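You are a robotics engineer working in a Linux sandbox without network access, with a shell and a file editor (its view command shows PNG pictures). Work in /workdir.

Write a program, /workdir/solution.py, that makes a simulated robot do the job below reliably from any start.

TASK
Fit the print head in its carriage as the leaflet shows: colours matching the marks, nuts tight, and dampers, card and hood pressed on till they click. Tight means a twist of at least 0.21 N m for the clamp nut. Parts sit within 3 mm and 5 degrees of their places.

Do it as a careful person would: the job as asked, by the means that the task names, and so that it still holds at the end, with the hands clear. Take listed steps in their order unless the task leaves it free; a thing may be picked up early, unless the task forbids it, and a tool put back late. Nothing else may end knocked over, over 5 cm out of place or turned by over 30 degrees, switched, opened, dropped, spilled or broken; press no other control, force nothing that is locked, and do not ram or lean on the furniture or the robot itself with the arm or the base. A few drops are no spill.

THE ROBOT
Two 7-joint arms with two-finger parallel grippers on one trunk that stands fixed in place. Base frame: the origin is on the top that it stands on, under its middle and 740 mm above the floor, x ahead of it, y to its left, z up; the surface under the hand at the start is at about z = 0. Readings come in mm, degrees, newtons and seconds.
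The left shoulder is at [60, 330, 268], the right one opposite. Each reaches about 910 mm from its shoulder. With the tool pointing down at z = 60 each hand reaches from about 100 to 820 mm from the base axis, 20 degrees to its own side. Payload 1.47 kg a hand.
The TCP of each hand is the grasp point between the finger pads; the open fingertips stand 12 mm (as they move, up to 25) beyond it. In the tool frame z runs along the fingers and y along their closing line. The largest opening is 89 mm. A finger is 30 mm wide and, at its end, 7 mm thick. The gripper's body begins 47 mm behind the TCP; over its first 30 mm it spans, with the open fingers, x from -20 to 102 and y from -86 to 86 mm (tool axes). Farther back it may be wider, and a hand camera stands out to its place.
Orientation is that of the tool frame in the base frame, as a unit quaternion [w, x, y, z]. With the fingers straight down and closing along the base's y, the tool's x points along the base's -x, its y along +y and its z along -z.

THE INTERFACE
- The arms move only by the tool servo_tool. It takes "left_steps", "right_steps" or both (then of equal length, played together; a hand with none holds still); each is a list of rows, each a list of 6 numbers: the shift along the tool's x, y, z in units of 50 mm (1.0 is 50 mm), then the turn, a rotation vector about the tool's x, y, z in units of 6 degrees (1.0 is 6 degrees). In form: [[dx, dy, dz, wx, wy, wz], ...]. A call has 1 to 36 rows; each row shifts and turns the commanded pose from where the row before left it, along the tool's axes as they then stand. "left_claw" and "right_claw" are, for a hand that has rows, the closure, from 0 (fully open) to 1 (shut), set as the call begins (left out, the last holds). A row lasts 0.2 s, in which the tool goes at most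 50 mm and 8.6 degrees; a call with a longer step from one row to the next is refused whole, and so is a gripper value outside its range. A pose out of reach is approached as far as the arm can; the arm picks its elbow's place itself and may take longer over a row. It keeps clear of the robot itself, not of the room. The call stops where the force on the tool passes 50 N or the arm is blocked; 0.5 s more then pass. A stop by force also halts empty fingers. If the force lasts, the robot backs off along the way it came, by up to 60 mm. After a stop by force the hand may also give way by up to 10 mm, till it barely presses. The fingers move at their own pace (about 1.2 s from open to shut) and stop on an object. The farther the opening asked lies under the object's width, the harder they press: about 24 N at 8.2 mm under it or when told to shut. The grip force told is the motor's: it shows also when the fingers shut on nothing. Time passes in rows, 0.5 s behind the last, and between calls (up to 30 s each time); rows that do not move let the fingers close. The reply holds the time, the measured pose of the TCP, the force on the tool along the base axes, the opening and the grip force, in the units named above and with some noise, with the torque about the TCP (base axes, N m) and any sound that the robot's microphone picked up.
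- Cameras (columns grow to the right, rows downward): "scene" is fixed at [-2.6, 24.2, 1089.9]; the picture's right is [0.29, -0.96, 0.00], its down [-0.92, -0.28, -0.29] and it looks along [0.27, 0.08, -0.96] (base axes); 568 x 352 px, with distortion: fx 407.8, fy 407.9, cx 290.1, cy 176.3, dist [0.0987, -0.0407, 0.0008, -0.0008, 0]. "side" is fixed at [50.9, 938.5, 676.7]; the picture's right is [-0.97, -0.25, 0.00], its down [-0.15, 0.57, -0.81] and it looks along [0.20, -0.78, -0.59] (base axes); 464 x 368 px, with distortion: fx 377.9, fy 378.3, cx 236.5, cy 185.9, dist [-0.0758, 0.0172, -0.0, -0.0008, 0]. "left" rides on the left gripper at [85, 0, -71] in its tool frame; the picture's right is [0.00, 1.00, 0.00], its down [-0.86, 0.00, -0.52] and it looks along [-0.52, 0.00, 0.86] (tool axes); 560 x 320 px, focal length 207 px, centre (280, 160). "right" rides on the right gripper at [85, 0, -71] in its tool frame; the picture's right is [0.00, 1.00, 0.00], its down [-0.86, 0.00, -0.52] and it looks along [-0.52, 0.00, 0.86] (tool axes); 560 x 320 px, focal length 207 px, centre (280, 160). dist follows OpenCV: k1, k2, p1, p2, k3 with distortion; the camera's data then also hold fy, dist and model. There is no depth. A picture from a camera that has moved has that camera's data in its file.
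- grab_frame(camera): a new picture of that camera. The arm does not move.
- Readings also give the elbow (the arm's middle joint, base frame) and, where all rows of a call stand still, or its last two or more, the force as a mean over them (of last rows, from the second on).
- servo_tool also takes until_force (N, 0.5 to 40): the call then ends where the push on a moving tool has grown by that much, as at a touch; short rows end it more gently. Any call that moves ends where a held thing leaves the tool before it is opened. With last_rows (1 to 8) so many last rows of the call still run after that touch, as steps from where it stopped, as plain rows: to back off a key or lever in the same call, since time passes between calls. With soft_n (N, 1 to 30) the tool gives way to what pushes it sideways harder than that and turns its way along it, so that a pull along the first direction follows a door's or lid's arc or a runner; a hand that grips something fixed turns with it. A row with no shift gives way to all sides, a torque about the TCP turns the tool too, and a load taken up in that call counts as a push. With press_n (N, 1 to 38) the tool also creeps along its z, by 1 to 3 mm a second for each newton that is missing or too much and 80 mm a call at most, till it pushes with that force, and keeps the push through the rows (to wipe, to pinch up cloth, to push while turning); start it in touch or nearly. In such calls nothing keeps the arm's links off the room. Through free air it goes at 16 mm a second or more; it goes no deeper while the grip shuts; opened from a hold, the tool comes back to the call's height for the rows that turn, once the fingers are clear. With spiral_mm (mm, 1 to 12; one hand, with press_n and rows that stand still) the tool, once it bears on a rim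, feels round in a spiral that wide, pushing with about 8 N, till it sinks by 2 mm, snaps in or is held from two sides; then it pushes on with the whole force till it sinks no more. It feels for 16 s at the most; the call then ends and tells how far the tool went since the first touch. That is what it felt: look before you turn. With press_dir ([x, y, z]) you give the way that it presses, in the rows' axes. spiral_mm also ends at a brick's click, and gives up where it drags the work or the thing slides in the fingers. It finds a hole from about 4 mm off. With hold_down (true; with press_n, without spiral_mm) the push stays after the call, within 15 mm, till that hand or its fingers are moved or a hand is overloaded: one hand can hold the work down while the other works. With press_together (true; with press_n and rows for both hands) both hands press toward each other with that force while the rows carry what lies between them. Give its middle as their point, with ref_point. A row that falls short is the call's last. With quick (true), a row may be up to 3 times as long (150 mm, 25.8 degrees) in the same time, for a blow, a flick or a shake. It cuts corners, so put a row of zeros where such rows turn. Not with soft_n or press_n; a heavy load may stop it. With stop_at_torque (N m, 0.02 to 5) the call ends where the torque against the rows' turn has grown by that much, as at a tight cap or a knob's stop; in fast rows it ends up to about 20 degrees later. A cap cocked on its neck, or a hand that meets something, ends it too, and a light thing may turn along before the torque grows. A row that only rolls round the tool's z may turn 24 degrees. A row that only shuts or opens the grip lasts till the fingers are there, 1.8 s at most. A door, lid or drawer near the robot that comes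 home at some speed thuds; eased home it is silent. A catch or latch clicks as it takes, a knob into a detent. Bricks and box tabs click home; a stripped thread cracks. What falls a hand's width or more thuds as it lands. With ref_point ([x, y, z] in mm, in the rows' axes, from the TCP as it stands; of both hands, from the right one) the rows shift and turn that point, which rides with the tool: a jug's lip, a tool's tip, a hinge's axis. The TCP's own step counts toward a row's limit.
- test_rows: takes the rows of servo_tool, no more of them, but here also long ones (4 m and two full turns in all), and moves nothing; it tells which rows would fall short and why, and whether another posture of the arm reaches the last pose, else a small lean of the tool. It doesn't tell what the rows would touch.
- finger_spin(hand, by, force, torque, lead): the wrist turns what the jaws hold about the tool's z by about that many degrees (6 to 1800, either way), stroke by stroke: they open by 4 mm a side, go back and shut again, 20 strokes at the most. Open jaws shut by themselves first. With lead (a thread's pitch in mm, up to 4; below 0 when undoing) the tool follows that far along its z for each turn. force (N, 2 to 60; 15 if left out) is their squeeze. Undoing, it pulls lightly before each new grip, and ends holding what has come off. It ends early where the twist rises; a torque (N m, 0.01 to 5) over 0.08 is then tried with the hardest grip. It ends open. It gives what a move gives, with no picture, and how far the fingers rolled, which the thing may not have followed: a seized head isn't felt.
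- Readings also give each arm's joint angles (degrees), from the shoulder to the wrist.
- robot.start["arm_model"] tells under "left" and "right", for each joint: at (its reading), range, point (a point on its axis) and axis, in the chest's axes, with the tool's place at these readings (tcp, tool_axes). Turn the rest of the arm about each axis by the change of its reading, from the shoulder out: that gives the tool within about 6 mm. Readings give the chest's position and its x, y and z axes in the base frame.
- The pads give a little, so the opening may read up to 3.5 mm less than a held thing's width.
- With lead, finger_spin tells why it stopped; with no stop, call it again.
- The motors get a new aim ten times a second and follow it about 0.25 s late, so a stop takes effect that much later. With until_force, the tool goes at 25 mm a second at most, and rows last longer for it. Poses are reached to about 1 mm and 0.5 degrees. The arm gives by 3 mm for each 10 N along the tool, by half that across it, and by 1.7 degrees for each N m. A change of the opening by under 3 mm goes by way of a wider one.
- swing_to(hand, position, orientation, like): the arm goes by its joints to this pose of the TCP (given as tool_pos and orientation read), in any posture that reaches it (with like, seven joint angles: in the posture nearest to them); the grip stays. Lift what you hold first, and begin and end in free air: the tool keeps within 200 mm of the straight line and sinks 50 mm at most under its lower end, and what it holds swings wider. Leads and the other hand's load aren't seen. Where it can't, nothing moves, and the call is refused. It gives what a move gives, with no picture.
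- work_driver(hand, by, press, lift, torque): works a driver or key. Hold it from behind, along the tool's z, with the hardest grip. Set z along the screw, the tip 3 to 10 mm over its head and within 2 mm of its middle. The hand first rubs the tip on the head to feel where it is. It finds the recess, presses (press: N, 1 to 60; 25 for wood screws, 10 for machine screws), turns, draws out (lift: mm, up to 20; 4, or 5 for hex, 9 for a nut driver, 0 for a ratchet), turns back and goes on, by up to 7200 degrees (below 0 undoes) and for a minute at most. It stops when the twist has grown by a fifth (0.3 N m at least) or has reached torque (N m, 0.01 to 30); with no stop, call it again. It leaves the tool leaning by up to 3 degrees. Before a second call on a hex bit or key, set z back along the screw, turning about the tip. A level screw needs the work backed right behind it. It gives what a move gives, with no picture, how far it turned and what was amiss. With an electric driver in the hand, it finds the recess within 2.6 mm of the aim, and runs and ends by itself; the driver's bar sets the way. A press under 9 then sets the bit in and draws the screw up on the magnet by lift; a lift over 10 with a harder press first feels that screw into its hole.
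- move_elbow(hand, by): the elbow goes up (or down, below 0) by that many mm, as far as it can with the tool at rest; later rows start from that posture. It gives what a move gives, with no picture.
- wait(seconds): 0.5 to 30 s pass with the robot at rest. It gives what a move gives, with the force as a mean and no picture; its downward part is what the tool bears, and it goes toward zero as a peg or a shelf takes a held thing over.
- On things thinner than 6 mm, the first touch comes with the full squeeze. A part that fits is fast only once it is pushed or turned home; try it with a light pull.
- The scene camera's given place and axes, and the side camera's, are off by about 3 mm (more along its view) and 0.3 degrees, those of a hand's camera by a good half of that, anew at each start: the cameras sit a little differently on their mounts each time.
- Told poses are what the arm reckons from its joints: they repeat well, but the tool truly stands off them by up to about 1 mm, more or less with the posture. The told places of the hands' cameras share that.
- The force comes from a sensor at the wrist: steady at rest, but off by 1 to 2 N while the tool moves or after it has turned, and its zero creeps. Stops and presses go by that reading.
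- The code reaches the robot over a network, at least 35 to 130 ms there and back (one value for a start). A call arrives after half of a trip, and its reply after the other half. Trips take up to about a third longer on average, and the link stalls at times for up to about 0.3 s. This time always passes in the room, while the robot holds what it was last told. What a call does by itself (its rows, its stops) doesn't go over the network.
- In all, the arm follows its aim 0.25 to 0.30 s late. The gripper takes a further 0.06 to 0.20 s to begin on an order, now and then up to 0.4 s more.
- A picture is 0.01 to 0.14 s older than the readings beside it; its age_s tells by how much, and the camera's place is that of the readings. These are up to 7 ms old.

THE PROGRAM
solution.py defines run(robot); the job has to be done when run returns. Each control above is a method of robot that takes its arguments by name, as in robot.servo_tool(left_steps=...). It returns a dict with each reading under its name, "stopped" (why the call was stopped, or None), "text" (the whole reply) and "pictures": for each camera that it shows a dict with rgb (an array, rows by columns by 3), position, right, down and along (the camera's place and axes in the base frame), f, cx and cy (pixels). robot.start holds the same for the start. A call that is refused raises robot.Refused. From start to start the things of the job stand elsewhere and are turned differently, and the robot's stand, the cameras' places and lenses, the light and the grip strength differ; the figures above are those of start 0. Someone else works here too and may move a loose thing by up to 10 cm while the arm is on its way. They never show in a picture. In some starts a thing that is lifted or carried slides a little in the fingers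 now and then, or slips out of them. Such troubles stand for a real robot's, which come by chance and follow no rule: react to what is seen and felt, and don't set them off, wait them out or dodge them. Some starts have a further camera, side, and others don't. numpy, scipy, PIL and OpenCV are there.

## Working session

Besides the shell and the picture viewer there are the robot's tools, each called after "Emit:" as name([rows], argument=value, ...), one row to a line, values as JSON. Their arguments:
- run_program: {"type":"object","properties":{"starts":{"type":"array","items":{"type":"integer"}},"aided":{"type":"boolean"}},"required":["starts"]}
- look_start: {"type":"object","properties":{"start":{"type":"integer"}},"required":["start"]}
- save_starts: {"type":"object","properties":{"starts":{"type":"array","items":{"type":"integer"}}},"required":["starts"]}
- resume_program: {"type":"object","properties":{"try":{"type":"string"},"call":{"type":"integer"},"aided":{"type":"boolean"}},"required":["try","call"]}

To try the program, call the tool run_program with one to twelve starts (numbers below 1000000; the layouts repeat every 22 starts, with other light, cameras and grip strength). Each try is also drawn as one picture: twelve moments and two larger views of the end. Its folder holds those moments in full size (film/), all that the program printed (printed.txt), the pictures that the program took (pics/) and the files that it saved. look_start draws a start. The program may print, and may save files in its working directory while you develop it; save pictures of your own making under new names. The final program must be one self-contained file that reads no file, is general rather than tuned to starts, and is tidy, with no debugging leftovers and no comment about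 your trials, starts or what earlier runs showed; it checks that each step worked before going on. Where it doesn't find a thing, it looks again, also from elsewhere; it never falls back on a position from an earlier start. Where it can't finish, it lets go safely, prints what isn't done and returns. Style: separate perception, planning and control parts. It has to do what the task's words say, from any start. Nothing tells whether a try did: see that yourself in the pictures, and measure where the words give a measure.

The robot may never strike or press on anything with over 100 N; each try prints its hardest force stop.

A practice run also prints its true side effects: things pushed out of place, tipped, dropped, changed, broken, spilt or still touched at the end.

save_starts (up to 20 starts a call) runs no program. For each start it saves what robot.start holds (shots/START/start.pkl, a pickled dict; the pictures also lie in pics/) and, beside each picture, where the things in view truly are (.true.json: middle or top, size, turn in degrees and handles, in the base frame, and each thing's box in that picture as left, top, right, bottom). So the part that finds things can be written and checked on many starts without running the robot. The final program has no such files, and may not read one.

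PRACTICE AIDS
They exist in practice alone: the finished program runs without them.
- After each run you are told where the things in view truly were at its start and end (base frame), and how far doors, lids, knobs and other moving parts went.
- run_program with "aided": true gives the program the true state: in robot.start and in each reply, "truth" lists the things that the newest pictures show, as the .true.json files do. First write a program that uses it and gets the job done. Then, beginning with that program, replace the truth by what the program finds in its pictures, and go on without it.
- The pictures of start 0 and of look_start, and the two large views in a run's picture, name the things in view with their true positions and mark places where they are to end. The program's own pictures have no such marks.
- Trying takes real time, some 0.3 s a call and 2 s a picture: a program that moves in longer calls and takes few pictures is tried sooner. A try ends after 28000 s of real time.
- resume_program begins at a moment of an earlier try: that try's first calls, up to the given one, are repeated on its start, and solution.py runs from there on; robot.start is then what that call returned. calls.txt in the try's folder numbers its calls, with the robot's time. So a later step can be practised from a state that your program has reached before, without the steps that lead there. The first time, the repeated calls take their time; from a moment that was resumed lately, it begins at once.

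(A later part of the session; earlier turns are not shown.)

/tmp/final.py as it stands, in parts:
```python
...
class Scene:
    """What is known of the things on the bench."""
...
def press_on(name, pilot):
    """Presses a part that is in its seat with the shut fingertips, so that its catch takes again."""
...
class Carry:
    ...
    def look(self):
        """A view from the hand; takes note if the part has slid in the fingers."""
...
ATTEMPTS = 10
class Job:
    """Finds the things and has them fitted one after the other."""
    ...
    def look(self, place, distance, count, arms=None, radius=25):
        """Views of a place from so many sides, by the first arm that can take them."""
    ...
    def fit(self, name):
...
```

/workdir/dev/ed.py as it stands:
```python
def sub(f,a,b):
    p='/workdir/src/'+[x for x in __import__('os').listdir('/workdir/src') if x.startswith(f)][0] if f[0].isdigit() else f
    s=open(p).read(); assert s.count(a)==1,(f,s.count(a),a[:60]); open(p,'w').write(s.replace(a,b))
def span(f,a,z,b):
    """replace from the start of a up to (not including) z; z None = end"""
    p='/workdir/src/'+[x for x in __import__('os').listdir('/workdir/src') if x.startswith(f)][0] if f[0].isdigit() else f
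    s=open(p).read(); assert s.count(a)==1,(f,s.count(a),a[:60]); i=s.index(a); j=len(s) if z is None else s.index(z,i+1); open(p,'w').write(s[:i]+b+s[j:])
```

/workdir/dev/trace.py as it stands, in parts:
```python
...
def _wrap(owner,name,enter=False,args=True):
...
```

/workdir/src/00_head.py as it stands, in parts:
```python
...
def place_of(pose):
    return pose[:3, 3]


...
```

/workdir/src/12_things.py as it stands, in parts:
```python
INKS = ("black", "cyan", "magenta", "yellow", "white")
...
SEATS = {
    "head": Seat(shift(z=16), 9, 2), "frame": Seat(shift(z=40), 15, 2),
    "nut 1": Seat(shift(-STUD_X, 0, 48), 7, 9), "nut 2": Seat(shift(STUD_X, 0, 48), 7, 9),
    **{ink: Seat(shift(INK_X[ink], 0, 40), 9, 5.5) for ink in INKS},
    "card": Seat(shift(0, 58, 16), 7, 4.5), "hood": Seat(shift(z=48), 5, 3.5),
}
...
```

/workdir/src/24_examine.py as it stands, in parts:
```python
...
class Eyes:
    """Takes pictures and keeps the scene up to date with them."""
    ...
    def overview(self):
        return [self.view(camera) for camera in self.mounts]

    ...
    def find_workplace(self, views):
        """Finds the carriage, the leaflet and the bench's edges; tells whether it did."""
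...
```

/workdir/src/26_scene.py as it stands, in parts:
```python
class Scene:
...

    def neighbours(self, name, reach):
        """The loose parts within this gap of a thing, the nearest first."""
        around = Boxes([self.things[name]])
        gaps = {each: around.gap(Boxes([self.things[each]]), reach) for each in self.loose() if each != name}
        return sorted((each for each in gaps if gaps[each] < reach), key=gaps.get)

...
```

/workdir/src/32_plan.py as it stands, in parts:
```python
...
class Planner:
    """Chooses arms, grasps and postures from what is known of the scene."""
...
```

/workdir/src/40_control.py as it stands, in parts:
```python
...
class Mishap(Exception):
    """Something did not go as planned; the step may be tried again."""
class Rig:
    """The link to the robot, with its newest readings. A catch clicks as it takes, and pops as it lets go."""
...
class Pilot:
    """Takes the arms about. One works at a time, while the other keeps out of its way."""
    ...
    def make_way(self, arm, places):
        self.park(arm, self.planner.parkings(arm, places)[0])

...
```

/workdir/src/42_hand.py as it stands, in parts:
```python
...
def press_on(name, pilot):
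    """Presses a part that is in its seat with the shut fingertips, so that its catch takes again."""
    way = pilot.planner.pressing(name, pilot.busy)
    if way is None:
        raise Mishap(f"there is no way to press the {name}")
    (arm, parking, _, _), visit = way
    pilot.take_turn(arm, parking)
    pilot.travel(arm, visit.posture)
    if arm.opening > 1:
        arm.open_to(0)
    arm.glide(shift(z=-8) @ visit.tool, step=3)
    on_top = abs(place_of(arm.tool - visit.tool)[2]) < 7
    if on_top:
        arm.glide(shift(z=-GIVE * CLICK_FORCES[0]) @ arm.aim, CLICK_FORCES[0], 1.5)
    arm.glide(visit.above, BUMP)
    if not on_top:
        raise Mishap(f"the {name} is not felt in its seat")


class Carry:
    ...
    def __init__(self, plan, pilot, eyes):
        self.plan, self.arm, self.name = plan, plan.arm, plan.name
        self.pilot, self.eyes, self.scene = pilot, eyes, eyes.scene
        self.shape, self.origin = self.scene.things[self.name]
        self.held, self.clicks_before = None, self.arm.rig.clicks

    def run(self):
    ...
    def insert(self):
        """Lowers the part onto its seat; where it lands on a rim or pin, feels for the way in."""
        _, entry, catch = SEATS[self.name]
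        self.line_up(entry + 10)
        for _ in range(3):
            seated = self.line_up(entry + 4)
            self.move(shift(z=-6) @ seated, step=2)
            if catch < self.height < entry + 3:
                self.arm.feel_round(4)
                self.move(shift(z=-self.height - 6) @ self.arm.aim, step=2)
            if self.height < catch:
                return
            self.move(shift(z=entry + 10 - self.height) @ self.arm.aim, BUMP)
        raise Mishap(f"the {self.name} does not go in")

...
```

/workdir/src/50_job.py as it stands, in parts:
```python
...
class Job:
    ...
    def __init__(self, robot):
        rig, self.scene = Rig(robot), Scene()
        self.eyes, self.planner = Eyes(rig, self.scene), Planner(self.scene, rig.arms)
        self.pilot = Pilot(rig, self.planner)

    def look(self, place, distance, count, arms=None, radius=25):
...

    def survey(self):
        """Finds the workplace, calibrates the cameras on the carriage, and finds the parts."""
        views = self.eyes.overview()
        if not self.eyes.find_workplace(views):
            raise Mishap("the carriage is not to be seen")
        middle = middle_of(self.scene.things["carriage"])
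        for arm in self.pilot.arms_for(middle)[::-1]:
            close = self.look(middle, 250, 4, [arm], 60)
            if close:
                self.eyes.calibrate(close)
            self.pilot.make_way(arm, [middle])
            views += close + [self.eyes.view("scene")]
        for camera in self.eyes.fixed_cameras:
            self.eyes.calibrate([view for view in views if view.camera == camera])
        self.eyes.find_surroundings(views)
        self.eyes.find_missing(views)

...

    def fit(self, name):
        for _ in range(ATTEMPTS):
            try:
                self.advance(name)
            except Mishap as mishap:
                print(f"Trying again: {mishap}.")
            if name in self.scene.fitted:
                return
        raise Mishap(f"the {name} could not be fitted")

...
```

```bash
cd /workdir && cat src/24_examine.py dev/trace.py dev/quick.py dev/mk.sh dev/x_press.py dev/ed.py
```

```text
FREE, FLAT = (3, 3, 3, 8, 8, 8), (3, 3, 0, 0, 0, 6)


def judged(evidence, body, others, spreads, reaches=(5, 3, 2), axes=np.eye(4)):
    body, support = refine([each.view for each in evidence], body, others, spreads, reaches, axes)
    return Finding(body, likeness(evidence, body), support)


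def levelled(body):
    """The body with the face that is nearest to level set level, and on the bench if it nearly is."""
    up = max([side * axis for axis in body.pose[:3, :3].T for side in (-1, 1)], key=lambda axis: axis[2])
    body = Body(body.shape, about(middle_of(body), turn_onto(up, Z)) @ body.pose)
    return Body(body.shape, shift(z=-lowest_of(body) if lowest_of(body) < 2.5 else 0) @ body.pose)


def rolled_level(body):
    """A round body, rolled about its axis so that its x is level."""
    x, y = body.pose[2, :2]
    return Body(body.shape, body.pose @ turn(Z * math.degrees(math.atan2(-x, y))))


def displacement(body, other):
    """How far apart two poses of a body put any point of it."""
    return np.linalg.norm(apply(body.pose - other.pose, body.shape.points), axis=1).max()


def examine(evidence, kind, guess, others):
    """The pose of a thing near this guess from close views, however it lies or leans."""
    shape, width = SHAPES[kind], KINDS[kind].width
    findings = [judged(evidence, guess, others, FREE)]
    if merit_of(findings[0]) < CERTAIN or tilt_of(findings[0].body.pose) > 5:
        bodies = []
        for lie in KINDS[kind].lies:
            rest = shift(z=max(lowest_of(guess), 0)) @ resting(shape, lie)
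            pose = best_pose(evidence, shape, scattered(rest, middle_of(guess), width / 3, 400), (2, 2, 2, *[250 / width] * 3))
            bodies += [Body(shape, pose @ about(shape.middle, turn(half))) for half in (0 * X, 180 * X, 180 * Z)
                       if kind == "head" or not half[2]]
        bodies.sort(key=lambda body: -sum(each.rate_exactly(body) for each in evidence)[0])
        findings += [judged(evidence, body, others, FREE) for body in bodies[:4]]
    best = max(findings, key=lambda finding: merit_of(finding) + min(lowest_of(finding.body) + 2, 0) / 30)
    level = levelled(best.body)
    flat = judged(evidence, level, others, (3, 3, 2 * (lowest_of(level) > 1), 0, 0, 6), (3, 2))
    if displacement(level, best.body) < 3.5 or merit_of(flat) > merit_of(best) - 0.02:
        best = flat
    body = Body(shape, shift(z=max(-lowest_of(best.body), 0)) @ best.body.pose)
    return best._replace(body=rolled_level(body) if kind == "nut" else body)


class Eyes:
    """Takes pictures and keeps the scene up to date with them."""

    def __init__(self, rig, scene):
        self.rig, self.scene = rig, scene
        self.mounts = {camera: np.eye(4) for camera in rig.cameras}
        self.fixed_cameras = [camera for camera in self.mounts if camera not in ("left", "right")]
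        self.phantoms = []

    def view(self, camera):
        return View(self.rig.picture(camera), camera, self.mounts[camera], self.rig.bodies())

    def overview(self):
        return [self.view(camera) for camera in self.mounts]

    def _evidence(self, views, *without):
        return [Evidence(view, self.scene.bodies(*without)) for view in views]

    def _evidence_round(self, views, name, body, margin):
        """Evidence for a window round one thing, which is quicker."""
        room = Body(Shape([block(*(body.shape.high - body.shape.low)[:2] + 2 * margin, -margin,
                                 body.shape.high[2] + margin, "any")]), body.pose)
        return [Evidence(view, self.scene.bodies(name), view.window(room)) for view in views if view.window(room)]

    def find_workplace(self, views):
        """Finds the carriage, the leaflet and the bench's edges; tells whether it did."""
        evidence = self._evidence(views, *self.scene.things)
        carriage = find_anywhere(evidence, "carriage", grid_of(np.eye(4), (-100, 850), (-800, 800), 16), [])
        if carriage is None or merit_of(carriage) < LIKELY:
            return False
        self.scene.things["carriage"] = carriage.body
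        self.find_surroundings(views)
        return True

    def find_surroundings(self, views):
        evidence = self._evidence(views, "leaflet")
        self.scene.things["leaflet"] = find_leaflet(evidence, self.scene.carriage)
        for each in evidence:
            each.add(self.scene.things["leaflet"])
        self.scene.bench = find_bench(evidence, self.scene.carriage)

    def calibrate(self, views):
        """Learns from its views of the carriage how a camera sits; a hand's camera also places the carriage."""
        camera, carriage = views[0].camera, self.scene.things["carriage"]
        if camera in self.fixed_cameras:
            self.mounts[camera], _ = calibrate(views, carriage, np.zeros(6), (3, 3, 6, 0.3, 0.3, 0.3))
        else:
            carriage = find_at(self._evidence(views, "carriage"), "carriage", middle_of(carriage), []).body
            self.mounts[camera], self.scene.things["carriage"] = calibrate(
                views, carriage, (10, 10, 0, 0, 0, 5), (2, 2, 2, 0.25, 0.25, 0.25))

    def missing(self):
        names = [name for kind in KINDS for name in ([f"{kind} 1", f"{kind} 2"] if kind == "nut" else [kind])]
        return [name for name in names if name not in self.scene.things]

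    def _find(self, name, evidence):
        kind, places = kind_of(name), self.scene.ground(self.scene.bench_grid(25, 5.0))
        return find_anywhere(evidence, kind, places + Z * SHAPES[kind].middle[2], self.scene.bodies(name),
                             [place for each, place in self.phantoms if each == kind])

    def find_missing(self, views):
        evidence = self._evidence(views) if self.missing() else []
        for name in self.missing():
            finding = self._find(name, evidence)
            if finding and merit_of(finding) > LIKELY:
                self.scene.things[name] = finding.body
                for each in evidence:
                    each.add(finding.body)

    def examine(self, name, views):
        """Places a thing exactly from close views, or forgets it if it isn't there; tells which."""
        guess = self.scene.things[name]
        evidence = self._evidence_round(views, name, guess, 30)
        finding = evidence and examine(evidence, kind_of(name), guess, self.scene.bodies(name))
        if finding and merit_of(finding) > LIKELY + 0.05:
            self.scene.things[name] = finding.body
        else:
            self.scene.lose(name, middle_of(guess))
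        return name in self.scene.things

    def review(self, name, views):
        """Examines a thing and its loose neighbours, and follows up whatever else has left its place."""
        for each in set(self.scene.loose()) - {name}:
            body = self.scene.things[each]
            if likeness(self._evidence_round(views, each, body, 5), body) < -0.2:
                finding = self._find(each, self._evidence(views, each))
                if finding and merit_of(finding) > SURE - 0.1:
                    self.scene.things[each] = finding.body
        for each in self.scene.neighbours(name, 60):
            body = self.scene.things[each]
            if not self.examine(each, views) and likeness(self._evidence_round(views, each, body, 5), body) > -0.2:
                self.scene.things[each] = body
        found = self.examine(name, views)
        self.find_missing(views)
        return found

    def follow(self, name, view):
        """The thing as one close view shows it, if it is still where it was; else None."""
        body = self.scene.things[name]
        finding = judged(self._evidence_round([view], name, body, 10), body, self.scene.bodies(name), (2, 2, 0, 0, 0, 3))
        return finding.body if merit_of(finding) > LIKELY + 0.05 else None

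    def just_gripped(self, name, view, held, tool):
        """Where a part is between the fingers, before it is lifted."""
        evidence, others = self._evidence_round([view], name, held, 20), self.scene.bodies(name)
        finding = judged(evidence, held, others, (1, 0.3, 0.02, 0.02, 0.02, 0.2), (4, 2), tool)
        return finding.body if merit_of(finding) > LIKELY else held

    def slid(self, name, view, held, tool):
        """Where a held part is now if it has slid along the pads, else None. The simpler account is preferred."""
        def worth(finding):
            return finding.support + 0.4 * finding.likeness

        evidence, others = self._evidence_round([view], name, held, 35), self.scene.bodies(name)
        steady = judged(evidence, held, others, (0.1, 0.1, 0, 0, 0, 0), (2,), tool)
        sunk = max((judged(evidence, Body(held.shape, shift(z=-depth) @ held.pose), others, (0, 0.1, 2, 0, 0, 0),
                           (3, 2), tool) for depth in range(0, 28, 4)), key=worth)
        free = max((judged(evidence, start, others, (4, 0.1, 6, 0, 8, 0), (12, 8, 5, 3, 2), tool)
                    for start in (held, sunk.body)), key=worth)
        moved = free if worth(free) > worth(sunk) + 0.05 else sunk
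        before, after = (view.project(apply(body.pose, body.shape.skin[0])) for body in (held, moved.body))
        plain = np.linalg.norm(after - before, axis=1).mean() > 2 and worth(moved) > worth(steady) + 0.2
        return moved.body if plain else None

    def carriage_in(self, view, name, held):
        """The carriage's pose as this view shows it, which shares the errors of the hand's own pose."""
        others = [*self.scene.bodies(name, "carriage"), held]
        body, support = refine([view], self.scene.things["carriage"], others, (2, 2, 0.1, 0, 0, 0.3), (4, 3, 2))
        return body.pose if support > 0.25 else self.scene.carriage


# ---- development tracing (not part of the final program) ----
import pickle as _pk, time as _tm, traceback as _tb, io as _io
np.set_printoptions(precision=1,suppress=True,linewidth=200)
_LOG=[]; _DEPTH=[0]; _ECHO=[False]
def _say(*a):
    s=' '*_DEPTH[0]+' '.join(str(x) for x in a); _LOG.append(s)
    if _ECHO[0]: print(s)
def _v(a,n=1): return '('+','.join(f'{x:.{n}f}' for x in np.ravel(a))+')'
def _f(x):
    if isinstance(x,Finding): return f'{_f(x.body)} L{x.likeness:.2f} S{x.support:.2f} M{merit_of(x):.2f}'
    if isinstance(x,Body): return f'{_v(middle_of(x))}y{yaw_of(x.pose):.1f}t{tilt_of(x.pose):.1f}'
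    if isinstance(x,Plan): return f'plan[{x.name} {x.arm.name} c{x.cost:.1f} lean{lean_of(x.pick.tool):.0f}/{lean_of(x.put.tool):.0f} g{_v(place_of(x.grasp.pose))} op{x.pick.opening:.0f}/{x.put.opening:.0f}]'
    if isinstance(x,np.ndarray): return _v(place_of(x))+_v(turn_of(turn(Z*-round(yaw_of(x)/90)*90)@x@(turn(X*180) if x[2,2]<0 else np.eye(4)))) if x.shape==(4,4) else _v(x) if x.size<8 else '~'
    if isinstance(x,Arm): return x.name
    if type(x) is tuple: return ' '.join(_f(e) for e in x)
    return str(x) if x is None or isinstance(x,(str,bool,np.bool_)) else f'{x:.2f}' if isinstance(x,(int,float,np.floating)) else ''
def _wrap(owner,name,enter=False,args=True):
    fn=owner.get(name) if isinstance(owner,dict) else getattr(owner,name,None)
    if fn is None: return
    def w(*a,**k):
        head=name+' '+(' '.join(_f(x) for x in a if isinstance(x,str)) if args else ''); t=_tm.process_time()
        if enter: _say('>',head); _DEPTH[0]+=1
        try: r=fn(*a,**k)
        except Exception as e:
            if not getattr(e,'_told',0): e._told=1; _say('!!',name,type(e).__name__,e)
            raise
        finally: _DEPTH[0]-=enter
        t=_tm.process_time()-t
        if not enter or r is not None: _say('=',head,_f(r),f'[{t:.0f}s]' if t>2 else '')
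        return r
    owner.__setitem__(name,w) if isinstance(owner,dict) else setattr(owner,name,w)
for _n in 'survey search locate fit'.split(): _wrap(Job,_n,True)
for _n in 'take set_down insert finish put_back'.split(): _wrap(Carry,_n,True)
for _n in 'line_up tighten click_home bring'.split(): _wrap(Carry,_n)
for _n in 'advance'.split(): _wrap(Job,_n)
for _n in 'next_move'.split(): _wrap(Planner,_n)
for _n in 'carriage_in follow slid sits'.split(): _wrap(Eyes,_n)
_mv=Carry.move
def _move(s,*a,**k):
    r=_mv(s,*a,**k); _LOG[-1]+=f' H={s.height:.1f} held{_f(s.held)}'; return r
Carry.move=_move
_tr=Pilot.travel
def _travel(s,*a,**k):
    try: _tr(s,*a,**k)
    except Mishap as e: e._told=1; _say('!! travel',e); raise
Pilot.travel=_travel
for _n in 'find_anywhere examine judged calibrate'.split(): _wrap(globals(),_n)
class _Rec:
    def __init__(s,robot): s.r=robot; s.start=robot.start; s.Refused=robot.Refused; s.calls=[]
    def __getattr__(s,name):
        def call(**k):
            n=len(s.calls)+1
            try: r=getattr(s.r,name)(**k)
            except s.Refused as e: s.calls.append((name,k,str(e))); _say(f'#{n}',name,'REFUSED',e); raise
            s.calls.append((name,k,r)); h=k.get('hand') or ('left' if 'left_steps' in k else 'right')
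            if name=='wait' and 'sound' not in r['text']: pass
            elif name=='grab_frame': _say(f'#{n} pic',k['camera'])
            elif name=='test_rows': 'every row' in r['text'] or _say(f'#{n} test',r['text'][:200])
            else:
                ex=[l.replace('the force on the tool changed by as much as was asked','TOUCH').replace("; the commanded pose now lies on the row's line, as far along as the tool got",'').replace('the commanded pose is now the measured one','cm') for l in r['text'].split('\n') if l and not l.startswith(('left_','right_','chest','clock','left joints','right joints'))]
                o={a:round(b,2) for a,b in k.items() if isinstance(b,(int,float))}
                _say(f"#{n} {name[:5]} {h[0]} {o or ''} t{r['clock']:.0f} p{_v(r[h+'_tool_pos'])} F{_v(r[h+'_ft_force'])} op{r[h+'_opening']}",('q'+_v(r[h+'_joint angles'],0)+(' OFF'+_v(k['like'],0) if np.abs(np.subtract(k['like'],r[h+'_joint angles'])).max()>8 else '')) if name=='swing_to' else '',*ex)
            return r
        return call
_run=run
def run(robot):
    rec=_Rec(robot); t=_tm.time()
    try: _run(rec)
    except BaseException as e:
        _say(_tb.format_exc()); print('EXC',repr(e)[:150])
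    print('mishaps',sum('!!' in l for l in _LOG),'real',round(_tm.time()-t),'cpu',round(_tm.process_time()))
    open('trace.txt','w').write('\n'.join(_LOG)+'\n'); _pk.dump((robot.start,rec.calls),open('rec.pkl','wb'))
ATTEMPTS=4
cd /workdir; cat src/*.py > /tmp/final.py; cat /tmp/final.py "$@" > solution.py; python3 -m py_compile solution.py && wc -l solution.py
def _run(robot):
    job=Job(robot); sc=job.scene; sc.things['carriage']=Body(SHAPES['carriage'],flat_pose(340.5,220,-90)); sc.bench=((-630,630),(-380,420))
    sc.things['leaflet']=Body(LEAFLET_STAND,flat_pose(642,110,-93)@shift(y=-91)@turn(X*62))
    for n in list(SEATS)[:9]: sc.things[n]=Body(SHAPES[kind_of(n)],sc.seat(n)); sc.fitted.add(n)
    rig=job.eyes.rig; arm=job.pilot.busy=min(rig.arms,key=lambda a:norm(place_of(a.tool)-place_of(sc.carriage)))
    def truth(): return rig.call('grab_frame',camera=arm.name)['truth']
    print(str(truth())[:900])
    for rnd in range(2):
        for n in INKS:
            c,p=rig.clicks,rig.pops; press_on(n,job.pilot); print(n,rig.clicks-c,rig.pops-p,end='; ')
    def nuts(): return [(t.get('centre') or t.get('middle'),t.get('yaw') or t.get('turn')) for t in truth() if 'nut' in str(t)]
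    for n in ('nut 1','nut 2'):
        sc.fitted.remove(n); plan=job.planner.next_move(n,arm); sc.fitted.add(n); c=Carry(plan,job.pilot,job.eyes); arm=plan.arm; c.take(); print('\n',nuts())
        for sign,tq in ((1,0.21),(-1,0.15),(-1,0.2),(-1,0.25),(-1,0.3)):
            m0=arm.reading('moment'); y0=yaw_of(arm.tool)
            r=rig.call('servo_tool',**{arm.name+'_steps':[[0,0,0,0,0,sign*0.1]]*36},stop_at_torque=tq); arm.aim=arm.tool
            print(sign,tq,bool(r['stopped']),round(wrap(yaw_of(arm.tool)-y0),1),m0[2],arm.reading('moment')[2],[y for _,y in nuts()])
            arm.open_to(36); arm.open_to(0)
        c.let_go(40)
def sub(f,a,b):
    p='/workdir/src/'+[x for x in __import__('os').listdir('/workdir/src') if x.startswith(f)][0] if f[0].isdigit() else f
    s=open(p).read(); assert s.count(a)==1,(f,s.count(a),a[:60]); open(p,'w').write(s.replace(a,b))
def span(f,a,z,b):
    """replace from the start of a up to (not including) z; z None = end"""
    p='/workdir/src/'+[x for x in __import__('os').listdir('/workdir/src') if x.startswith(f)][0] if f[0].isdigit() else f
    s=open(p).read(); assert s.count(a)==1,(f,s.count(a),a[:60]); i=s.index(a); j=len(s) if z is None else s.index(z,i+1); open(p,'w').write(s[:i]+b+s[j:])
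```

View /workdir/start0/pics/000_scene.png

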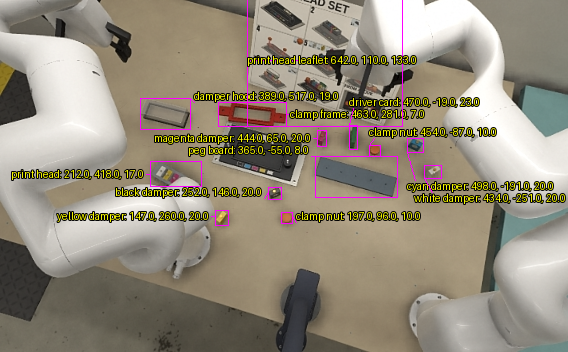

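```bash
cd /workdir && for d in runs/010_*; do echo $d $(grep -o "heard: [a-z, ]*" $d/trace.txt | sed 's/heard: //' | tr '\n' '|'); done; grep -h "click_home" runs/010_*/trace.txt | sort | uniq -c; python3 - <<'E'
import pickle
s,c=pickle.load(open('runs/010_start0/rec.pkl','rb'))
for n,k,r in c:
    if isinstance(r,dict) and r.get('heard'): print(n,repr(r['heard']), [l for l in r['text'].split('\n') if 'heard' in l or 'sound' in l])
E
```

```text
runs/010_start0 snap stopped in row |snap stopped in row |snap stopped in row |snap, pop stopped in row |snap stopped in row |snap stopped in row |snap stopped in row |
runs/010_start1 snap stopped in row |snap stopped in row |snap, pop stopped in row |snap stopped in row |
runs/010_start10 snap stopped in row |snap, pop stopped in row |snap, pop stopped in row |pop stopped in row |snap |snap, pop stopped in row |pop stopped in row |snap stopped in row |snap stopped in row |snap stopped in row |
runs/010_start12 snap stopped in row |snap stopped in row |snap stopped in row |snap stopped in row |pop, snap stopped in row |snap stopped in row |snap stopped in row |
runs/010_start18 snap stopped in row |snap stopped in row |snap stopped in row |snap stopped in row |snap stopped in row |snap stopped in row |snap stopped in row |
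runs/010_start2 snap stopped in row |snap, pop stopped in row |snap stopped in row |pop|snap stopped in row |snap, pop stopped in row |snap stopped in row |snap stopped in row |
runs/010_start20
runs/010_start3 snap stopped in row |snap stopped in row |pop, snap stopped in row |pop|snap stopped in row |pop stopped in row |snap stopped in row |snap, pop stopped in row |snap stopped in row |snap stopped in row |
runs/010_start4 snap stopped in row |snap stopped in row |snap stopped in row |snap stopped in row |snap stopped in row |snap stopped in row |snap stopped in row |
runs/010_start5 snap stopped in row |snap stopped in row |snap stopped in row |snap stopped in row |snap, pop stopped in row |snap stopped in row |
runs/010_start7 snap stopped in row |snap stopped in row |snap stopped in row |snap stopped in row |snap stopped in row |snap stopped in row |snap stopped in row |
runs/010_start9 snap stopped in row |snap stopped in row |snap stopped in row |snap stopped in row |snap stopped in row |snap stopped in row |snap stopped in row |
     73   = click_home  True 
servo_tool 'snap' ['heard: snap']
servo_tool 'snap' ['heard: snap']
servo_tool 'snap' ['heard: snap']
servo_tool 'snap, pop' ['heard: snap, pop']
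servo_tool 'snap' ['heard: snap']
servo_tool 'snap' ['heard: snap']
servo_tool 'snap' ['heard: snap']
```

```bash
cd /workdir && cat src/22_search.py src/30_space.py
```

```text
class Evidence:
    """What is left to explain in a view, or in a window of it, besides the bench and the known bodies."""

    def __init__(self, view, bodies, window=None):
        self.view, self.limits = view, window or (0, 0, *view.size)
        left, top, right, bottom = self.limits
        self.depth = np.zeros(view.valid.shape, np.float32)
        self.depth[top + 1:bottom - 1, left + 1:right - 1] = 5000
        self.depth *= view.valid
        self.bench = match_table()[0][view.codes].astype(np.float32)
        self.explained, self.dark = self.bench.copy(), np.zeros(view.valid.shape, bool)
        for body in [*view.robot, *bodies]:
            self.add(body)

    def draw(self, body):
        """The rows and columns that a body may cover, and its distances and paints there."""
        window = self.view.window(body, 2) or (0, 0, 0, 0)
        left, top = np.maximum(window[:2], self.limits[:2])
        right, bottom = np.maximum(np.minimum(window[2:], self.limits[2:]), (left, top))
        pixels = np.stack(np.meshgrid(np.arange(left, right), np.arange(top, bottom)), axis=-1)
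        rays = self.view.rays(pixels.reshape(-1, 2)) @ body.pose[:3, :3]
        depth, paint, _, glass = body.shape.cast(apply(inverse(body.pose), self.view.eye), rays)
        paint[glass < depth] = PAINT["glass"]
        size = pixels.shape[:2]
        return np.s_[top:bottom, left:right], np.minimum(depth, glass).reshape(size), paint.reshape(size)

    def add(self, body):
        area, depth, paints = self.draw(body)
        closer = depth < self.depth[area]
        self.depth[area][closer], self.dark[area][closer] = depth[closer], np.isin(paints[closer], DARK)
        for paint in np.unique(paints[closer]):
            near = cv2.dilate((closer & (paints == paint)).astype(np.uint8), np.ones((5, 5), np.uint8))
            self.explained[area] = np.maximum(self.explained[area], near * match_table()[paint][self.view.codes[area]])

    def rate(self, shape, poses):
        """For many poses of a shape: how much more of the view it would explain, and how much of it would show."""
        places, normals, areas, paints = shape.skin
        local = (inverse(self.view.pose) @ poses).astype(np.float32)
        x, y, z = np.moveaxis(local[:, :3, :3] @ places.T + local[:, :3, 3:], 1, 0)
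        eyes = -np.einsum("nij,ni->nj", local[:, :3, :3], local[:, :3, 3])
        square = x * x + y * y + z * z
        columns, rows = (np.clip(side / np.maximum(z, 1) * np.float32(focal) + np.float32(centre + 0.5), 0, size - 1)
                         .astype(int) for side, focal, centre, size in
                         zip((x, y), self.view.focal, self.view.centre, self.view.size))
        pixels = rows * self.view.size[0] + columns
        weight = np.maximum(eyes @ normals.T - (places * normals).sum(1), 0) / square * areas.astype(np.float32)
        weight *= square < (self.depth.take(pixels) + 4) ** 2
        gain = match_table()[paints, self.view.codes.take(pixels)] - self.explained.take(pixels)
        return np.array([(weight * gain).sum(1), weight.sum(1)])

    def rate_exactly(self, body):
        """As `rate`, for one pose and pixel by pixel. Black before a dark thing counts for a little."""
        area, depth, paints = self.draw(body)
        shown = depth < self.depth[area] + 4
        explained = self.explained[area] * np.where(self.dark[area] & np.isin(paints, DARK), 0.65, 1)
        gain = match_table()[paints[shown], self.view.codes[area][shown]] - explained[shown]
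        weight = depth[shown] / self.view.focal.prod()
        return np.array([weight @ gain, weight.sum()])

    def from_above(self, places, paints):
        """For a grid of places: unexplained paint of these kinds, bench, and how well each place is seen."""
        unexplained = np.maximum(match_table()[paints].max(0)[self.view.codes] - self.explained, 0)
        layers = self.view.sample(self.view.project(places), np.dstack([unexplained, self.bench, self.depth]))
        distance = np.linalg.norm(places - self.view.eye, axis=-1)
        weight = (distance < layers[..., 2] + 25) * 300 / distance
        return np.array([layers[..., 0] * weight, layers[..., 1] * weight, weight])


def likely_places(evidence, places, paints, width, count):
    """The places of a grid where a patch of these paints, about this wide, lies alone on the bench."""
    paint, bench, weight = sum(each.from_above(places, paints) for each in evidence)
    cell = norm(places[0, 1] - places[0, 0])

    def mean(layer, spread):
        return cv2.GaussianBlur(layer, None, spread / cell) / (cv2.GaussianBlur(weight, None, spread / cell) + 0.1)

    merit = (mean(paint, width / 3) - mean(paint, width)) * np.minimum(mean(bench, width / 2 + 25), 0.45) ** 2
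    found = []
    while len(found) < count and merit.max() > 0.002:
        found.append(places[np.unravel_index(merit.argmax(), merit.shape)])
        merit[np.linalg.norm(places - found[-1], axis=-1) < width] = 0
    return found


def shaken(poses, centre, spreads, random):
    """The poses, each shifted and turned at random about the shape's centre, along the base axes."""
    noise = random.normal(size=(len(poses), 6)) * spreads
    result = poses.copy()
    result[:, :3, :3] = Rotation.from_rotvec(noise[:, 3:], degrees=True).as_matrix() @ poses[:, :3, :3]
    result[:, :3, 3] += noise[:, :3] + (poses - result)[:, :3, :3] @ centre
    return result


def best_pose(evidence, shape, poses, spreads, rounds=5):
    """Improves the best of these poses by ever smaller random changes, and gives the very best."""
    random = np.random.default_rng(0)
    for done in range(rounds + 1):
        gains = sum(each.rate(shape, poses) for each in evidence)[0]
        best = poses[np.argsort(-gains)[:max(16 >> done, 3)]]
        copies = np.repeat(best, 200 // len(best), axis=0)
        poses = np.concatenate([best, shaken(copies, shape.middle, np.multiply(spreads, 0.7 ** done), random)])
    return poses[0]


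def scattered(rest, place, radius, count, yaws=(-180, 180)):
    """Random poses of a thing that rests on the bench in this way, near this place."""
    random = np.random.default_rng(0)
    places = np.asarray(place)[:2] + random.normal(size=(count, 2)) * np.divide(radius, 2)
    return flat_poses(places, random.uniform(*yaws, count)) @ rest


def likeness(evidence, body):
    """From -1, where the views show bare bench, to 1, where they show just this body; 0 if it is hidden."""
    gain, weight = sum((each.rate_exactly(body) for each in evidence), np.zeros(2))
    return gain / (weight + 0.3)


Finding = namedtuple("Finding", "body likeness support")
CERTAIN, SURE, LIKELY = 0.62, 0.5, 0.3


def merit_of(finding):
    return np.clip(finding.likeness, 0, 0.6) ** (1 / 3) * finding.support ** (2 / 3)


def grid_of(pose, xs, ys, height, cell=5.0):
    return apply(pose, np.stack(np.meshgrid(np.arange(*xs, cell), np.arange(*ys, cell), [height]), axis=-1)[:, :, 0])


def find_at(evidence, kind, place, others):
    """The pose of a thing of this kind, flat on the bench near this place, that explains the most."""
    shape, width = SHAPES[kind], KINDS[kind].width
    views, results = [each.view for each in evidence], []
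    for lie in KINDS[kind].lies:
        rest = shift(z=max(place[2] - shape.middle[2], 0)) @ resting(shape, lie)
        pose = best_pose(evidence, shape, scattered(rest, place, width / 3.5, int(7 * width)),
                         (width / 20 + 1, width / 20 + 1, 0, 0, 0, 600 / width), rounds=4)
        for half_turn in (0, 180) if kind in ("carriage", "head") or tilt_of(pose) % 180 > 1 else (0,):
            body = Body(shape, about(middle_of(Body(shape, pose)), turn(Z * half_turn)) @ pose)
            results.append((sum(each.rate_exactly(body) for each in evidence)[0] * (0.93 if any(lie) else 1), body))
    results.sort(key=lambda result: -result[0])
    findings = []
    for _, body in results[:2 if kind in ("carriage", "head") else 1]:
        body, support = refine(views, body, others, (3, 3, 0, 0, 0, 5), (3, 2))
        findings.append(Finding(body, likeness(evidence, body), support))
    return max(findings, key=merit_of)


def find_anywhere(evidence, kind, places, others, not_at=()):
    """The best finding of a thing of this kind over a grid of places, or None."""
    paints = [PAINT[paint] for paint in KINDS[kind].paints]
    findings = []
    for place in likely_places(evidence, places, paints, KINDS[kind].width, 5 + len(not_at)):
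        if any(norm(place - wrong) < 25 for wrong in not_at):
            continue
        probe = Body(SHAPES[kind], shift(*place - SHAPES[kind].middle))
        shown = sorted(evidence, key=lambda each: -each.rate(probe.shape, probe.pose[None])[1, 0])
        findings.append(find_at(shown[:4], kind, place, others))
        if merit_of(findings[-1]) > SURE:
            break
    return max(findings, key=merit_of, default=None)


def find_leaflet(evidence, carriage):
    """The leaflet stands behind the carriage and faces it."""
    shape = SHAPES["leaflet"]
    guesses = carriage @ scattered(turn(X * LEAFLET_LEAN), (0, 220), (300, 100), 5000, (-20, 20))
    return Body(LEAFLET_STAND, best_pose(evidence, shape, guesses, (14, 14, 0, 0, 0, 4), rounds=7))


def find_bench(evidence, carriage):
    """How far the bench reaches along the carriage's x and y: to where its colour ends all along a line."""
    span, cell = (-1000, 1000), 10
    _, bench, weight = sum(each.from_above(grid_of(carriage, span, span, 0, cell), [0]) for each in evidence)
    share, seen, ticks, limits = bench / (weight + 1e-6), weight > 0, np.arange(*span, cell), []
    for axis, side in itertools.product((1, 0), (-1, 1)):
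        lines, known = (np.moveaxis(layer, axis, 0)[::side, np.abs(ticks) < 400] for layer in (share, seen))
        known = known[:-3] & known[3:]
        drop = ((lines[:-3] - lines[3:]) * known).sum(1) / (known.sum(1) + 10) * (side * ticks[::side][:-3] > 280)
        limits.append(ticks[::side][drop.argmax()] if drop.max() > 0.2 else side * 800)
    return limits[:2], limits[2:]


# ======================================================================================
# Planning
# ======================================================================================

DOWN = turn(Y * 180)
FAR = 40.0
# Gaps to keep on the way: to the bench, to the things on it, to all that is large, to the wall, to the arm itself.
TRAVEL_GAPS = np.array([50.0, 14, 16, 10, 15])
WORK_GAPS = np.array([-np.inf, -np.inf, 10, 0, 10])


class Boxes:
    """Bodies as a heap of blocks and rods, for telling gaps."""

    def __init__(self, bodies):
        self.centres = np.vstack([apply(pose, shape.centres) for shape, pose in bodies])
        self.axes = np.array([pose[:3, :3] for shape, pose in bodies for _ in shape.solids])
        self.halves = np.vstack([shape.halves for shape, _ in bodies])
        self.radial = np.vstack([shape.radial for shape, _ in bodies])
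        self.extents = self._reach(np.s_[:], np.eye(3)[None])
        self.lowest = (self.centres - self.extents)[:, 2].min()

    def _reach(self, index, directions):
        parts, radial = np.abs(directions @ self.axes[index]) * self.halves[index, None], self.radial[index, None]
        return (parts * (1 - radial)).sum(2) + np.sqrt((parts * parts * radial).sum(2))

    def gap(self, other, most=FAR):
        """The gap between the two heaps is at least this; below zero they may overlap."""
        apart = (np.abs(self.centres[:, None] - other.centres) - self.extents[:, None] - other.extents).max(2)
        mine, theirs = np.nonzero(apart < most)
        if not len(mine):
            return most
        between = (self.centres[mine] - other.centres[theirs])[:, None]
        a, b = self.axes[mine].transpose(0, 2, 1), other.axes[theirs].transpose(0, 2, 1)
        faces = np.concatenate([a, b], axis=1)
        spokes = between - faces * (faces * between).sum(2, keepdims=True)
        edges = np.cross(a[:, :, None], b[:, None]).reshape(-1, 9, 3)
        directions = unit(np.concatenate([faces, spokes, edges], axis=1) + 1e-9)
        gaps = np.abs((directions * between).sum(2)) - self._reach(mine, directions) - other._reach(theirs, directions)
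        return min(most, np.maximum(gaps.max(1), apart[mine, theirs]).min())


def effort(posture, other):
    """About the seconds that a swing between two postures takes, beyond its start."""
    return np.abs(np.subtract(posture, other)).max(-1) / 50


class Space:
    """The room that one arm has to move in."""

    def __init__(self, linkage, things, large, wall):
        self.linkage, self.blinds = linkage, [*things, *large]
        self.things, self.large, self.wall = Boxes(things), Boxes(large), Boxes([wall])

    def gaps(self, posture, opening, load=None):
        """The gaps as in TRAVEL_GAPS. The load's pose is in the tool frame."""
        bodies = self.linkage.bodies(posture, opening)
        if load:
            bodies.append(Body(load.shape, bodies[-1].pose @ load.pose))
        arm = Boxes(bodies[2:])
        return np.array([arm.lowest, arm.gap(self.things), arm.gap(self.large), arm.gap(self.wall),
                         Boxes(bodies[6:]).gap(Boxes(bodies[:4]))])

    def hand_gap(self, tool, opening):
        """The fingers' gap to the things; the rest of the hand has to keep farther off."""
        fingers, palm = (Boxes([body]) for body in hand_bodies(tool, opening))
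        return min(fingers.gap(self.things, 12), palm.gap(self.things, 16) - 4, palm.lowest - 5,
                   fingers.gap(self.large, 16) - 4, palm.gap(self.large, 20) - 8)

    def posture_for(self, tool, opening, near=None, load=None):
        """A free posture for this tool pose, like `near` if that is given, and its cost."""
        postures, costs = self.linkage.postures(tool)
        unlike = np.zeros(len(costs)) if near is None else 10 * effort(postures, near)
        for index in np.argsort(costs + unlike)[:9:3]:
            gaps = self.gaps(postures[index], opening, load)
            if (gaps >= WORK_GAPS).all():
                return postures[index], costs[index] + (FAR - gaps[2:].min()) / 10
        return None, np.inf

    def in_sight(self, eye, point, radius):
        rays = unit(point + radius * 0.5 * np.array([X, -X, Y, -Y]) - eye)
        return all(shape.cast(apply(inverse(pose), eye), rays @ pose[:3, :3])[0].min() > norm(point - eye) - 2 * radius
                   for shape, pose in self.blinds)

    @staticmethod
    def _steps(start, end):
        count = max(3, int(np.abs(end - start) @ [10, 10, 8, 9, 4, 5, 2] / 22))
        return start + np.outer(np.arange(count + 1) / count, end - start)

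    def passable(self, start, end, opening, load, needed):
        steps = self._steps(start, end)
        coarse_first = sorted(range(1, len(steps) - 1), key=lambda k: -(k & -k))
        return all((self.gaps(steps[k], opening, load) >= needed).all() for k in coarse_first)

    def _detours(self, ends, opening, load):
        """Postures to pass through: each end raised, and the arm drawn up at the ends and between them."""
        headings, postures = [self.linkage.heading(end) for end in ends], []
        for end, heading in zip(ends, headings):
            postures += [self.posture_for(shift(z=rise) @ self.linkage.tool(end), opening, end, load)[0]
                         for rise in (35, 80, 170)]
            postures += [self.linkage.drawn_up(each, fold, end[6]) for each in (heading, np.mean(headings))
                         for fold in FOLDS]
            postures.append(np.r_[self.linkage.drawn_up(heading, FOLDS[0], 0)[:4], end[4:]])
        return [p for p in postures if p is not None and (self.gaps(p, opening, load) >= TRAVEL_GAPS).all()]

    def _explore(self, ends, opening, load, needed):
        """Grows random ways from both ends till two meet, and gives the postures on them."""
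        random, trees = np.random.default_rng(0), [[[end]] for end in ends]
        headings = [self.linkage.heading(end) for end in ends]
        for _ in range(500):
            near = trees[0][random.integers(len(trees[0]))][-1]
            far = self.linkage.drawn_up(random.uniform(min(headings) - 40, max(headings) + 40), random.choice(FOLDS),
                                        random.uniform(-170, 170))
            aim = near + (far - near) * random.choice([0, 0.5, 1]) + random.normal(0, 20, 7)
            aim = np.clip(aim, self.linkage.limits[0] + 5, self.linkage.limits[1] - 5)
            for tree in trees:
                way = min(tree, key=lambda way: norm(way[-1] - aim))
                steps = self._steps(way[-1], aim)
                free = len(list(itertools.takewhile(lambda p: (self.gaps(p, opening, load) >= needed).all(), steps[1:])))
                aim = steps[free]
                tree.append(way + [aim] if free else way)
            if free == len(steps) - 1:
                return trees[0][-1][1:] + trees[1][-1][1:-1]
            trees.reverse()
        return []

    def route(self, start, end, opening, load=None):
        """Postures from start to end with free swings between them, or None."""
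        ends = [start, end]
        needed = [np.minimum(TRAVEL_GAPS, self.gaps(posture, opening, load)) - 3 for posture in ends]
        least = np.minimum(*needed)
        if self.passable(start, end, opening, load, least):
            return [end]
        nodes = self._detours(ends, opening, load)
        way = self._shortest(ends + nodes, needed + [TRAVEL_GAPS - 3] * len(nodes), opening, load)
        if way is None:
            nodes += self._explore(ends, opening, load, least)
            way = self._shortest(ends + nodes, [least] * (len(nodes) + 2), opening, load)
        return way

    def _shortest(self, nodes, needed, opening, load):
        """The quickest free way from the first of these postures to the second; a load is kept low."""
        tolls = [1 + place_of(self.linkage.tool(node))[2] / (60 if load else 400) for node in nodes]
        queue, reached = [(0, 0, [0])], set()
        while queue:
            _, spent, way = heapq.heappop(queue)
            here = way[-1]
            if here in reached or len(way) > 1 and not self.passable(
                    nodes[way[-2]], nodes[here], opening, load, np.minimum(needed[way[-2]], needed[here])):
                continue
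            if here == 1:
                return [nodes[index] for index in way[1:]]
            reached.add(here)
            for there in set(range(len(nodes))) - reached:
                cost = spent + effort(nodes[here], nodes[there]) + (tolls[there] if there > 1 else 0)
                heapq.heappush(queue, (cost + effort(nodes[there], nodes[1]), cost, way + [there]))
        return None
```

```bash
cd /workdir && python3 - <<'E'
exec(open('/workdir/dev/ed.py').read())
sub('50','''        rig, self.scene = Rig(robot), Scene()
        self.eyes, self.planner = Eyes(rig, self.scene), Planner(self.scene, rig.arms)
        self.pilot = Pilot(rig, self.planner)
''','''        self.rig, self.scene = Rig(robot), Scene()
        self.eyes, self.planner = Eyes(self.rig, self.scene), Planner(self.scene, self.rig.arms)
        self.pilot = Pilot(self.rig, self.planner)
        self.unsure = set()  # Fitted parts whose catch may have let go.
''')
sub('50','''    def survey(self):
        """Finds the workplace, calibrates the cameras on the carriage, and finds the parts."""
        views = self.eyes.overview()
        if not self.eyes.find_workplace(views):
            raise Mishap("the carriage is not to be seen")
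''','''    def find_workplace(self):
        """Looks for the carriage as the arms stand, then from high over the room ahead; gives the views that show it."""
        for side in (None, 1, -1, 0):
            views = [] if side is None else self.look(330 * X + 300 * side * Y, 480, 2, radius=60)[:-1]
            views += self.eyes.overview()
            if self.eyes.find_workplace(views):
                return views
        raise Mishap("the carriage is not to be seen")

    def survey(self):
        """Finds the workplace, calibrates the cameras on the carriage, and finds the parts."""
        views = self.find_workplace()
''')
span('50','    def fit(self, name):',None,'''    def secure(self, name):
        """Presses a fitted part home once more; if it isn't felt in its seat, it has to be fitted anew."""
        if not press_on(name, self.pilot):
            self.scene.fitted.remove(name)
        self.unsure.remove(name)

    def undone(self):
        return [name for name in SEATS if name not in self.scene.fitted or name in self.unsure]

    def assemble(self):
        """Works on the first part that isn't done, till none is left."""
        attempts = Counter()
        while self.undone():
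            name, pops = self.undone()[0], self.rig.pops
            step = self.secure if name in self.unsure else self.advance
            attempts[name, step] += 1
            if attempts[name, step] > ATTEMPTS:
                raise Mishap(f"the {name} could not be fitted")
            try:
                step(name)
            except Mishap as mishap:
                print(f"Trying again: {mishap}.")
            if self.rig.pops > pops:
                self.unsure |= self.scene.open_catches()

    def withdraw(self):
        if self.pilot.busy and "carriage" in self.scene.things:
            with contextlib.suppress(Mishap):
                self.pilot.make_way(self.pilot.busy, [place_of(self.scene.carriage)])


def run(robot):
    job = Job(robot)
    try:
        job.survey()
        job.assemble()
        print("All parts are fitted.")
    except Mishap as mishap:
        print(f"Stopped: {mishap}. Not done: {', '.join(job.undone())}.")
    job.withdraw()
''')
sub('26','''    def neighbours(self''','''    def open_catches(self):
        """The fitted parts that are held by a catch and can be got at."""
        return self.fitted & ({"card", "hood"} if "hood" in self.fitted else {"card", *INKS})

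    def neighbours(self''')
sub('42','''    """Presses a part that is in its seat with the shut fingertips, so that its catch takes again."""''','''    """Presses on a fitted part with the shut fingertips, so that its catch takes again; tells whether it was there."""''')
sub('42','''    if not on_top:
        raise Mishap(f"the {name} is not felt in its seat")
''','''    return on_top
''')
sub('42','''        self.held, self.clicks_before = None, self.arm.rig.clicks
''','''        self.held, self.clicks_before, self.pops_before = None, self.arm.rig.clicks, self.arm.rig.pops
''')
sub('42','''            if self.height < catch:
                return
''','''            if self.name == "hood" and self.arm.rig.pops > self.pops_before:
                raise Mishap("a catch has let go under the hood")
            if self.height < catch:
                return
''')
sub('dev/trace.py',"'survey search locate fit'","'survey search locate advance secure'")
sub('dev/trace.py',"for _n in 'advance'.split(): _wrap(Job,_n)\n","")
E
sed -n 1,45p src/00_head.py
```

```text
"""Fits a print head in its carriage: head, clamp frame, nuts, dampers, driver card, hood.

The file has five parts: geometry, shapes of the things, perception, planning and control;
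the job itself comes last. Lengths are in mm, angles in degrees, poses are 4 x 4 matrices.
"""
import contextlib
import functools
import heapq
import itertools
import math
from collections import namedtuple

import cv2
import numpy as np
from scipy.ndimage import distance_transform_edt
from scipy.spatial.transform import Rotation

# ======================================================================================
# Geometry
# ======================================================================================

X, Y, Z = np.eye(3)


def unit(v):
    return v / np.linalg.norm(v, axis=-1, keepdims=True)


def norm(v):
    return float(np.linalg.norm(v))


def shift(x=0.0, y=0.0, z=0.0):
    pose = np.eye(4)
    pose[:3, 3] = x, y, z
    return pose


def turn(rotation_vector):
    pose = np.eye(4)
    pose[:3, :3] = cv2.Rodrigues(np.radians(np.asarray(rotation_vector, float)))[0]
    return pose


def flat_pose(x, y, yaw=0.0, z=0.0):
```

```bash
cd /workdir && export OMP_NUM_THREADS=1 OPENBLAS_NUM_THREADS=1 && python3 - <<'E'
exec(open('/workdir/dev/ed.py').read())
sub('00','from collections import namedtuple','from collections import Counter, namedtuple')
sub('50','radius=60)[:-1]','radius=60)')
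sub('dev/trace.py',"""    print('mishaps',""","""    print('heard','|'.join(r['heard'] for _,_,r in rec.calls if isinstance(r,dict) and r.get('heard')))
    print('mishaps',""")
E
cat > dev/audit.py <<'E'
_adv=Job.advance
def _advance(s,name):
    if name=='hood' and not hasattr(s,'_aud'):
        s._aud=1; c=s.rig.clicks
        ok=[press_on(n,s.pilot) for n in (*INKS,'card')]
        print('audit',all(ok),s.rig.clicks-c)
    return _adv(s,name)
Job.advance=_advance
E
echo "ATTEMPTS=5" > dev/quick.py
sh dev/mk.sh dev/trace.py dev/quick.py dev/audit.py; sed -n 1,200p dev/fake.py | tail -15; time python3 dev/fake.py 4 | tail
```

```text
2217 solution.py
        s.put(h,T)
        if h in s.held:
            n=s.held[h][0]; a,z,_=s.sc.misfit(n,s.sc.things[n].pose); z=z if a<5 else lowest_of(s.sc.things[n])
            if z<-1: s.put(h,shift(z=-z)@T); return s.rep(stopped='touch')
        return s.rep()
    def grab_frame(s,camera):
        p=dict(s.start['pictures'][camera]); p.pop('dist',0)
        if camera in s.K:
            C=s.T[camera]@shift(85,0,-71)@turn((-24.4,-24.4,87.56)); p.update(position=C[:3,3],right=C[:3,0],down=C[:3,1],along=C[:3,2])
        v=View(p); px=np.stack(np.meshgrid(np.arange(v.size[0]),np.arange(v.size[1])),-1)
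        im=v.expect(s.sc.bodies(),px.reshape(-1,2)).colour.reshape(*px.shape[:2],3)
        return {'pictures':{camera:{**p,'rgb':cv2.GaussianBlur(im*.8,None,.6).astype(np.uint8)}}}
if __name__=='__main__':
    for k in map(int,sys.argv[1:]):
        f=Fake(k); _run(_Rec(f)); print([np.round(f.sc.misfit(n,f.sc.things[n].pose),1).tolist() for n in SEATS],time.process_time()); open('/tmp/fake.txt','w').write('\n'.join(_LOG))
Trying again: the nut 1 is not fast.
Trying again: the nut 1 is not fast.
Trying again: the nut 1 is not fast.
Trying again: the nut 1 is not fast.
Trying again: the nut 1 is not fast.
Trying again: the nut 1 is not fast.
Trying again: the nut 1 is not fast.
Trying again: the nut 1 is not fast.
Stopped: the nut 1 could not be fitted. Not done: nut 1, nut 2, black, cyan, magenta, yellow, white, card, hood.
[[0.0, 0.0, 0.0], [0.0, 0.0, 0.0], [490.1, -48.0, 0.0], [170.1, -6.0, 0.0], [188.7, -40.0, 18.0], [174.4, -40.0, 6.0], [235.7, -40.0, 15.0], [129.1, -40.0, 34.0], [171.5, -40.0, 79.0], [309.3, -16.0, 25.0], [289.9, -48.0, 79.0]] 77.522950878
real	1m18.147s
user	1m16.585s
sys	0m1.016s
```

```bash
cd /workdir && grep -n "finger_spin" -A4 dev/fake.py; grep -n "finge\|tighten" /tmp/fake.txt | head -8; grep -h "finge" runs/010_start4/trace.txt | head -4
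```

```text
17:    def finger_spin(s,**k): return s.rep(**{'fingers rolled':100,'stopped':'tight'})
18-    def servo_tool(s,**k):
19-        h='left' if 'left_steps' in k else 'right'; T=s.T[h]; c=k.get(h+'_claw')
20-        if c==1:
21-            n=min(s.sc.loose(),key=lambda n:norm(middle_of(s.sc.things[n])-apply(T,Z*20))); s.held[h]=(n,inverse(T)@s.sc.things[n].pose); s.rd[h+'_opening']=np.ptp(apply(s.held[h][1],s.sc.things[n].shape.points)[:,1])
238:  #123 finge l {'by': 1800, 'force': 20, 'torque': 0.3, 'lead': 1.0} t0 p(340.0,305.1,72.0) F(0.0,0.0,0.0) op26.618652029370978  click
239:  #124 finge l {'by': 1800, 'force': 20, 'torque': 0.3, 'lead': 1.0} t0 p(340.0,305.1,72.0) F(0.0,0.0,0.0) op26.618652029370978  click
240:  #125 finge l {'by': 1800, 'force': 20, 'torque': 0.3, 'lead': 1.0} t0 p(340.0,305.1,72.0) F(0.0,0.0,0.0) op26.618652029370978  click
241:  #126 finge l {'by': 1800, 'force': 20, 'torque': 0.3, 'lead': 1.0} t0 p(340.0,305.1,72.0) F(0.0,0.0,0.0) op26.618652029370978  click
242:  #127 finge l {'by': 1800, 'force': 20, 'torque': 0.3, 'lead': 1.0} t0 p(340.0,305.1,72.0) F(0.0,0.0,0.0) op26.618652029370978  click
243:  = tighten  False 
270:  #146 finge l {'by': 1800, 'force': 20, 'torque': 0.3, 'lead': 1.0} t0 p(340.0,305.1,74.9) F(0.0,0.0,0.0) op26.52400086740301  click
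271:  #147 finge l {'by': 1800, 'force': 20, 'torque': 0.3, 'lead': 1.0} t0 p(340.0,305.1,74.9) F(0.0,0.0,0.0) op26.52400086740301  click
  #128 finge l {'by': 1800, 'force': 20, 'torque': 0.3, 'lead': 1.0} t252 p(340.1,305.0,80.8) F(-6.5,-1.7,-1.1) op41.2  fingers rolled: 1020.0 strokes: 7
  #129 finge l {'by': 1800, 'force': 20, 'torque': 0.3, 'lead': 1.0} t314 p(339.6,305.5,77.4) F(-5.9,-1.6,-1.1) op41.2  fingers rolled: 890.0 strokes: 6
  #130 finge l {'by': 1800, 'force': 20, 'torque': 0.3, 'lead': 1.0} t349 p(340.3,305.4,76.6) F(1.4,0.1,0.2) op41.2  fingers rolled: 259.0 strokes: 4 stopped: the twist at the wrist rose to the torque asked for
  #165 finge l {'by': 1800, 'force': 20, 'torque': 0.3, 'lead': 1.0} t465 p(340.5,135.0,81.4) F(-5.4,-1.4,-0.8) op41.2  fingers rolled: 1000.0 strokes: 7
```

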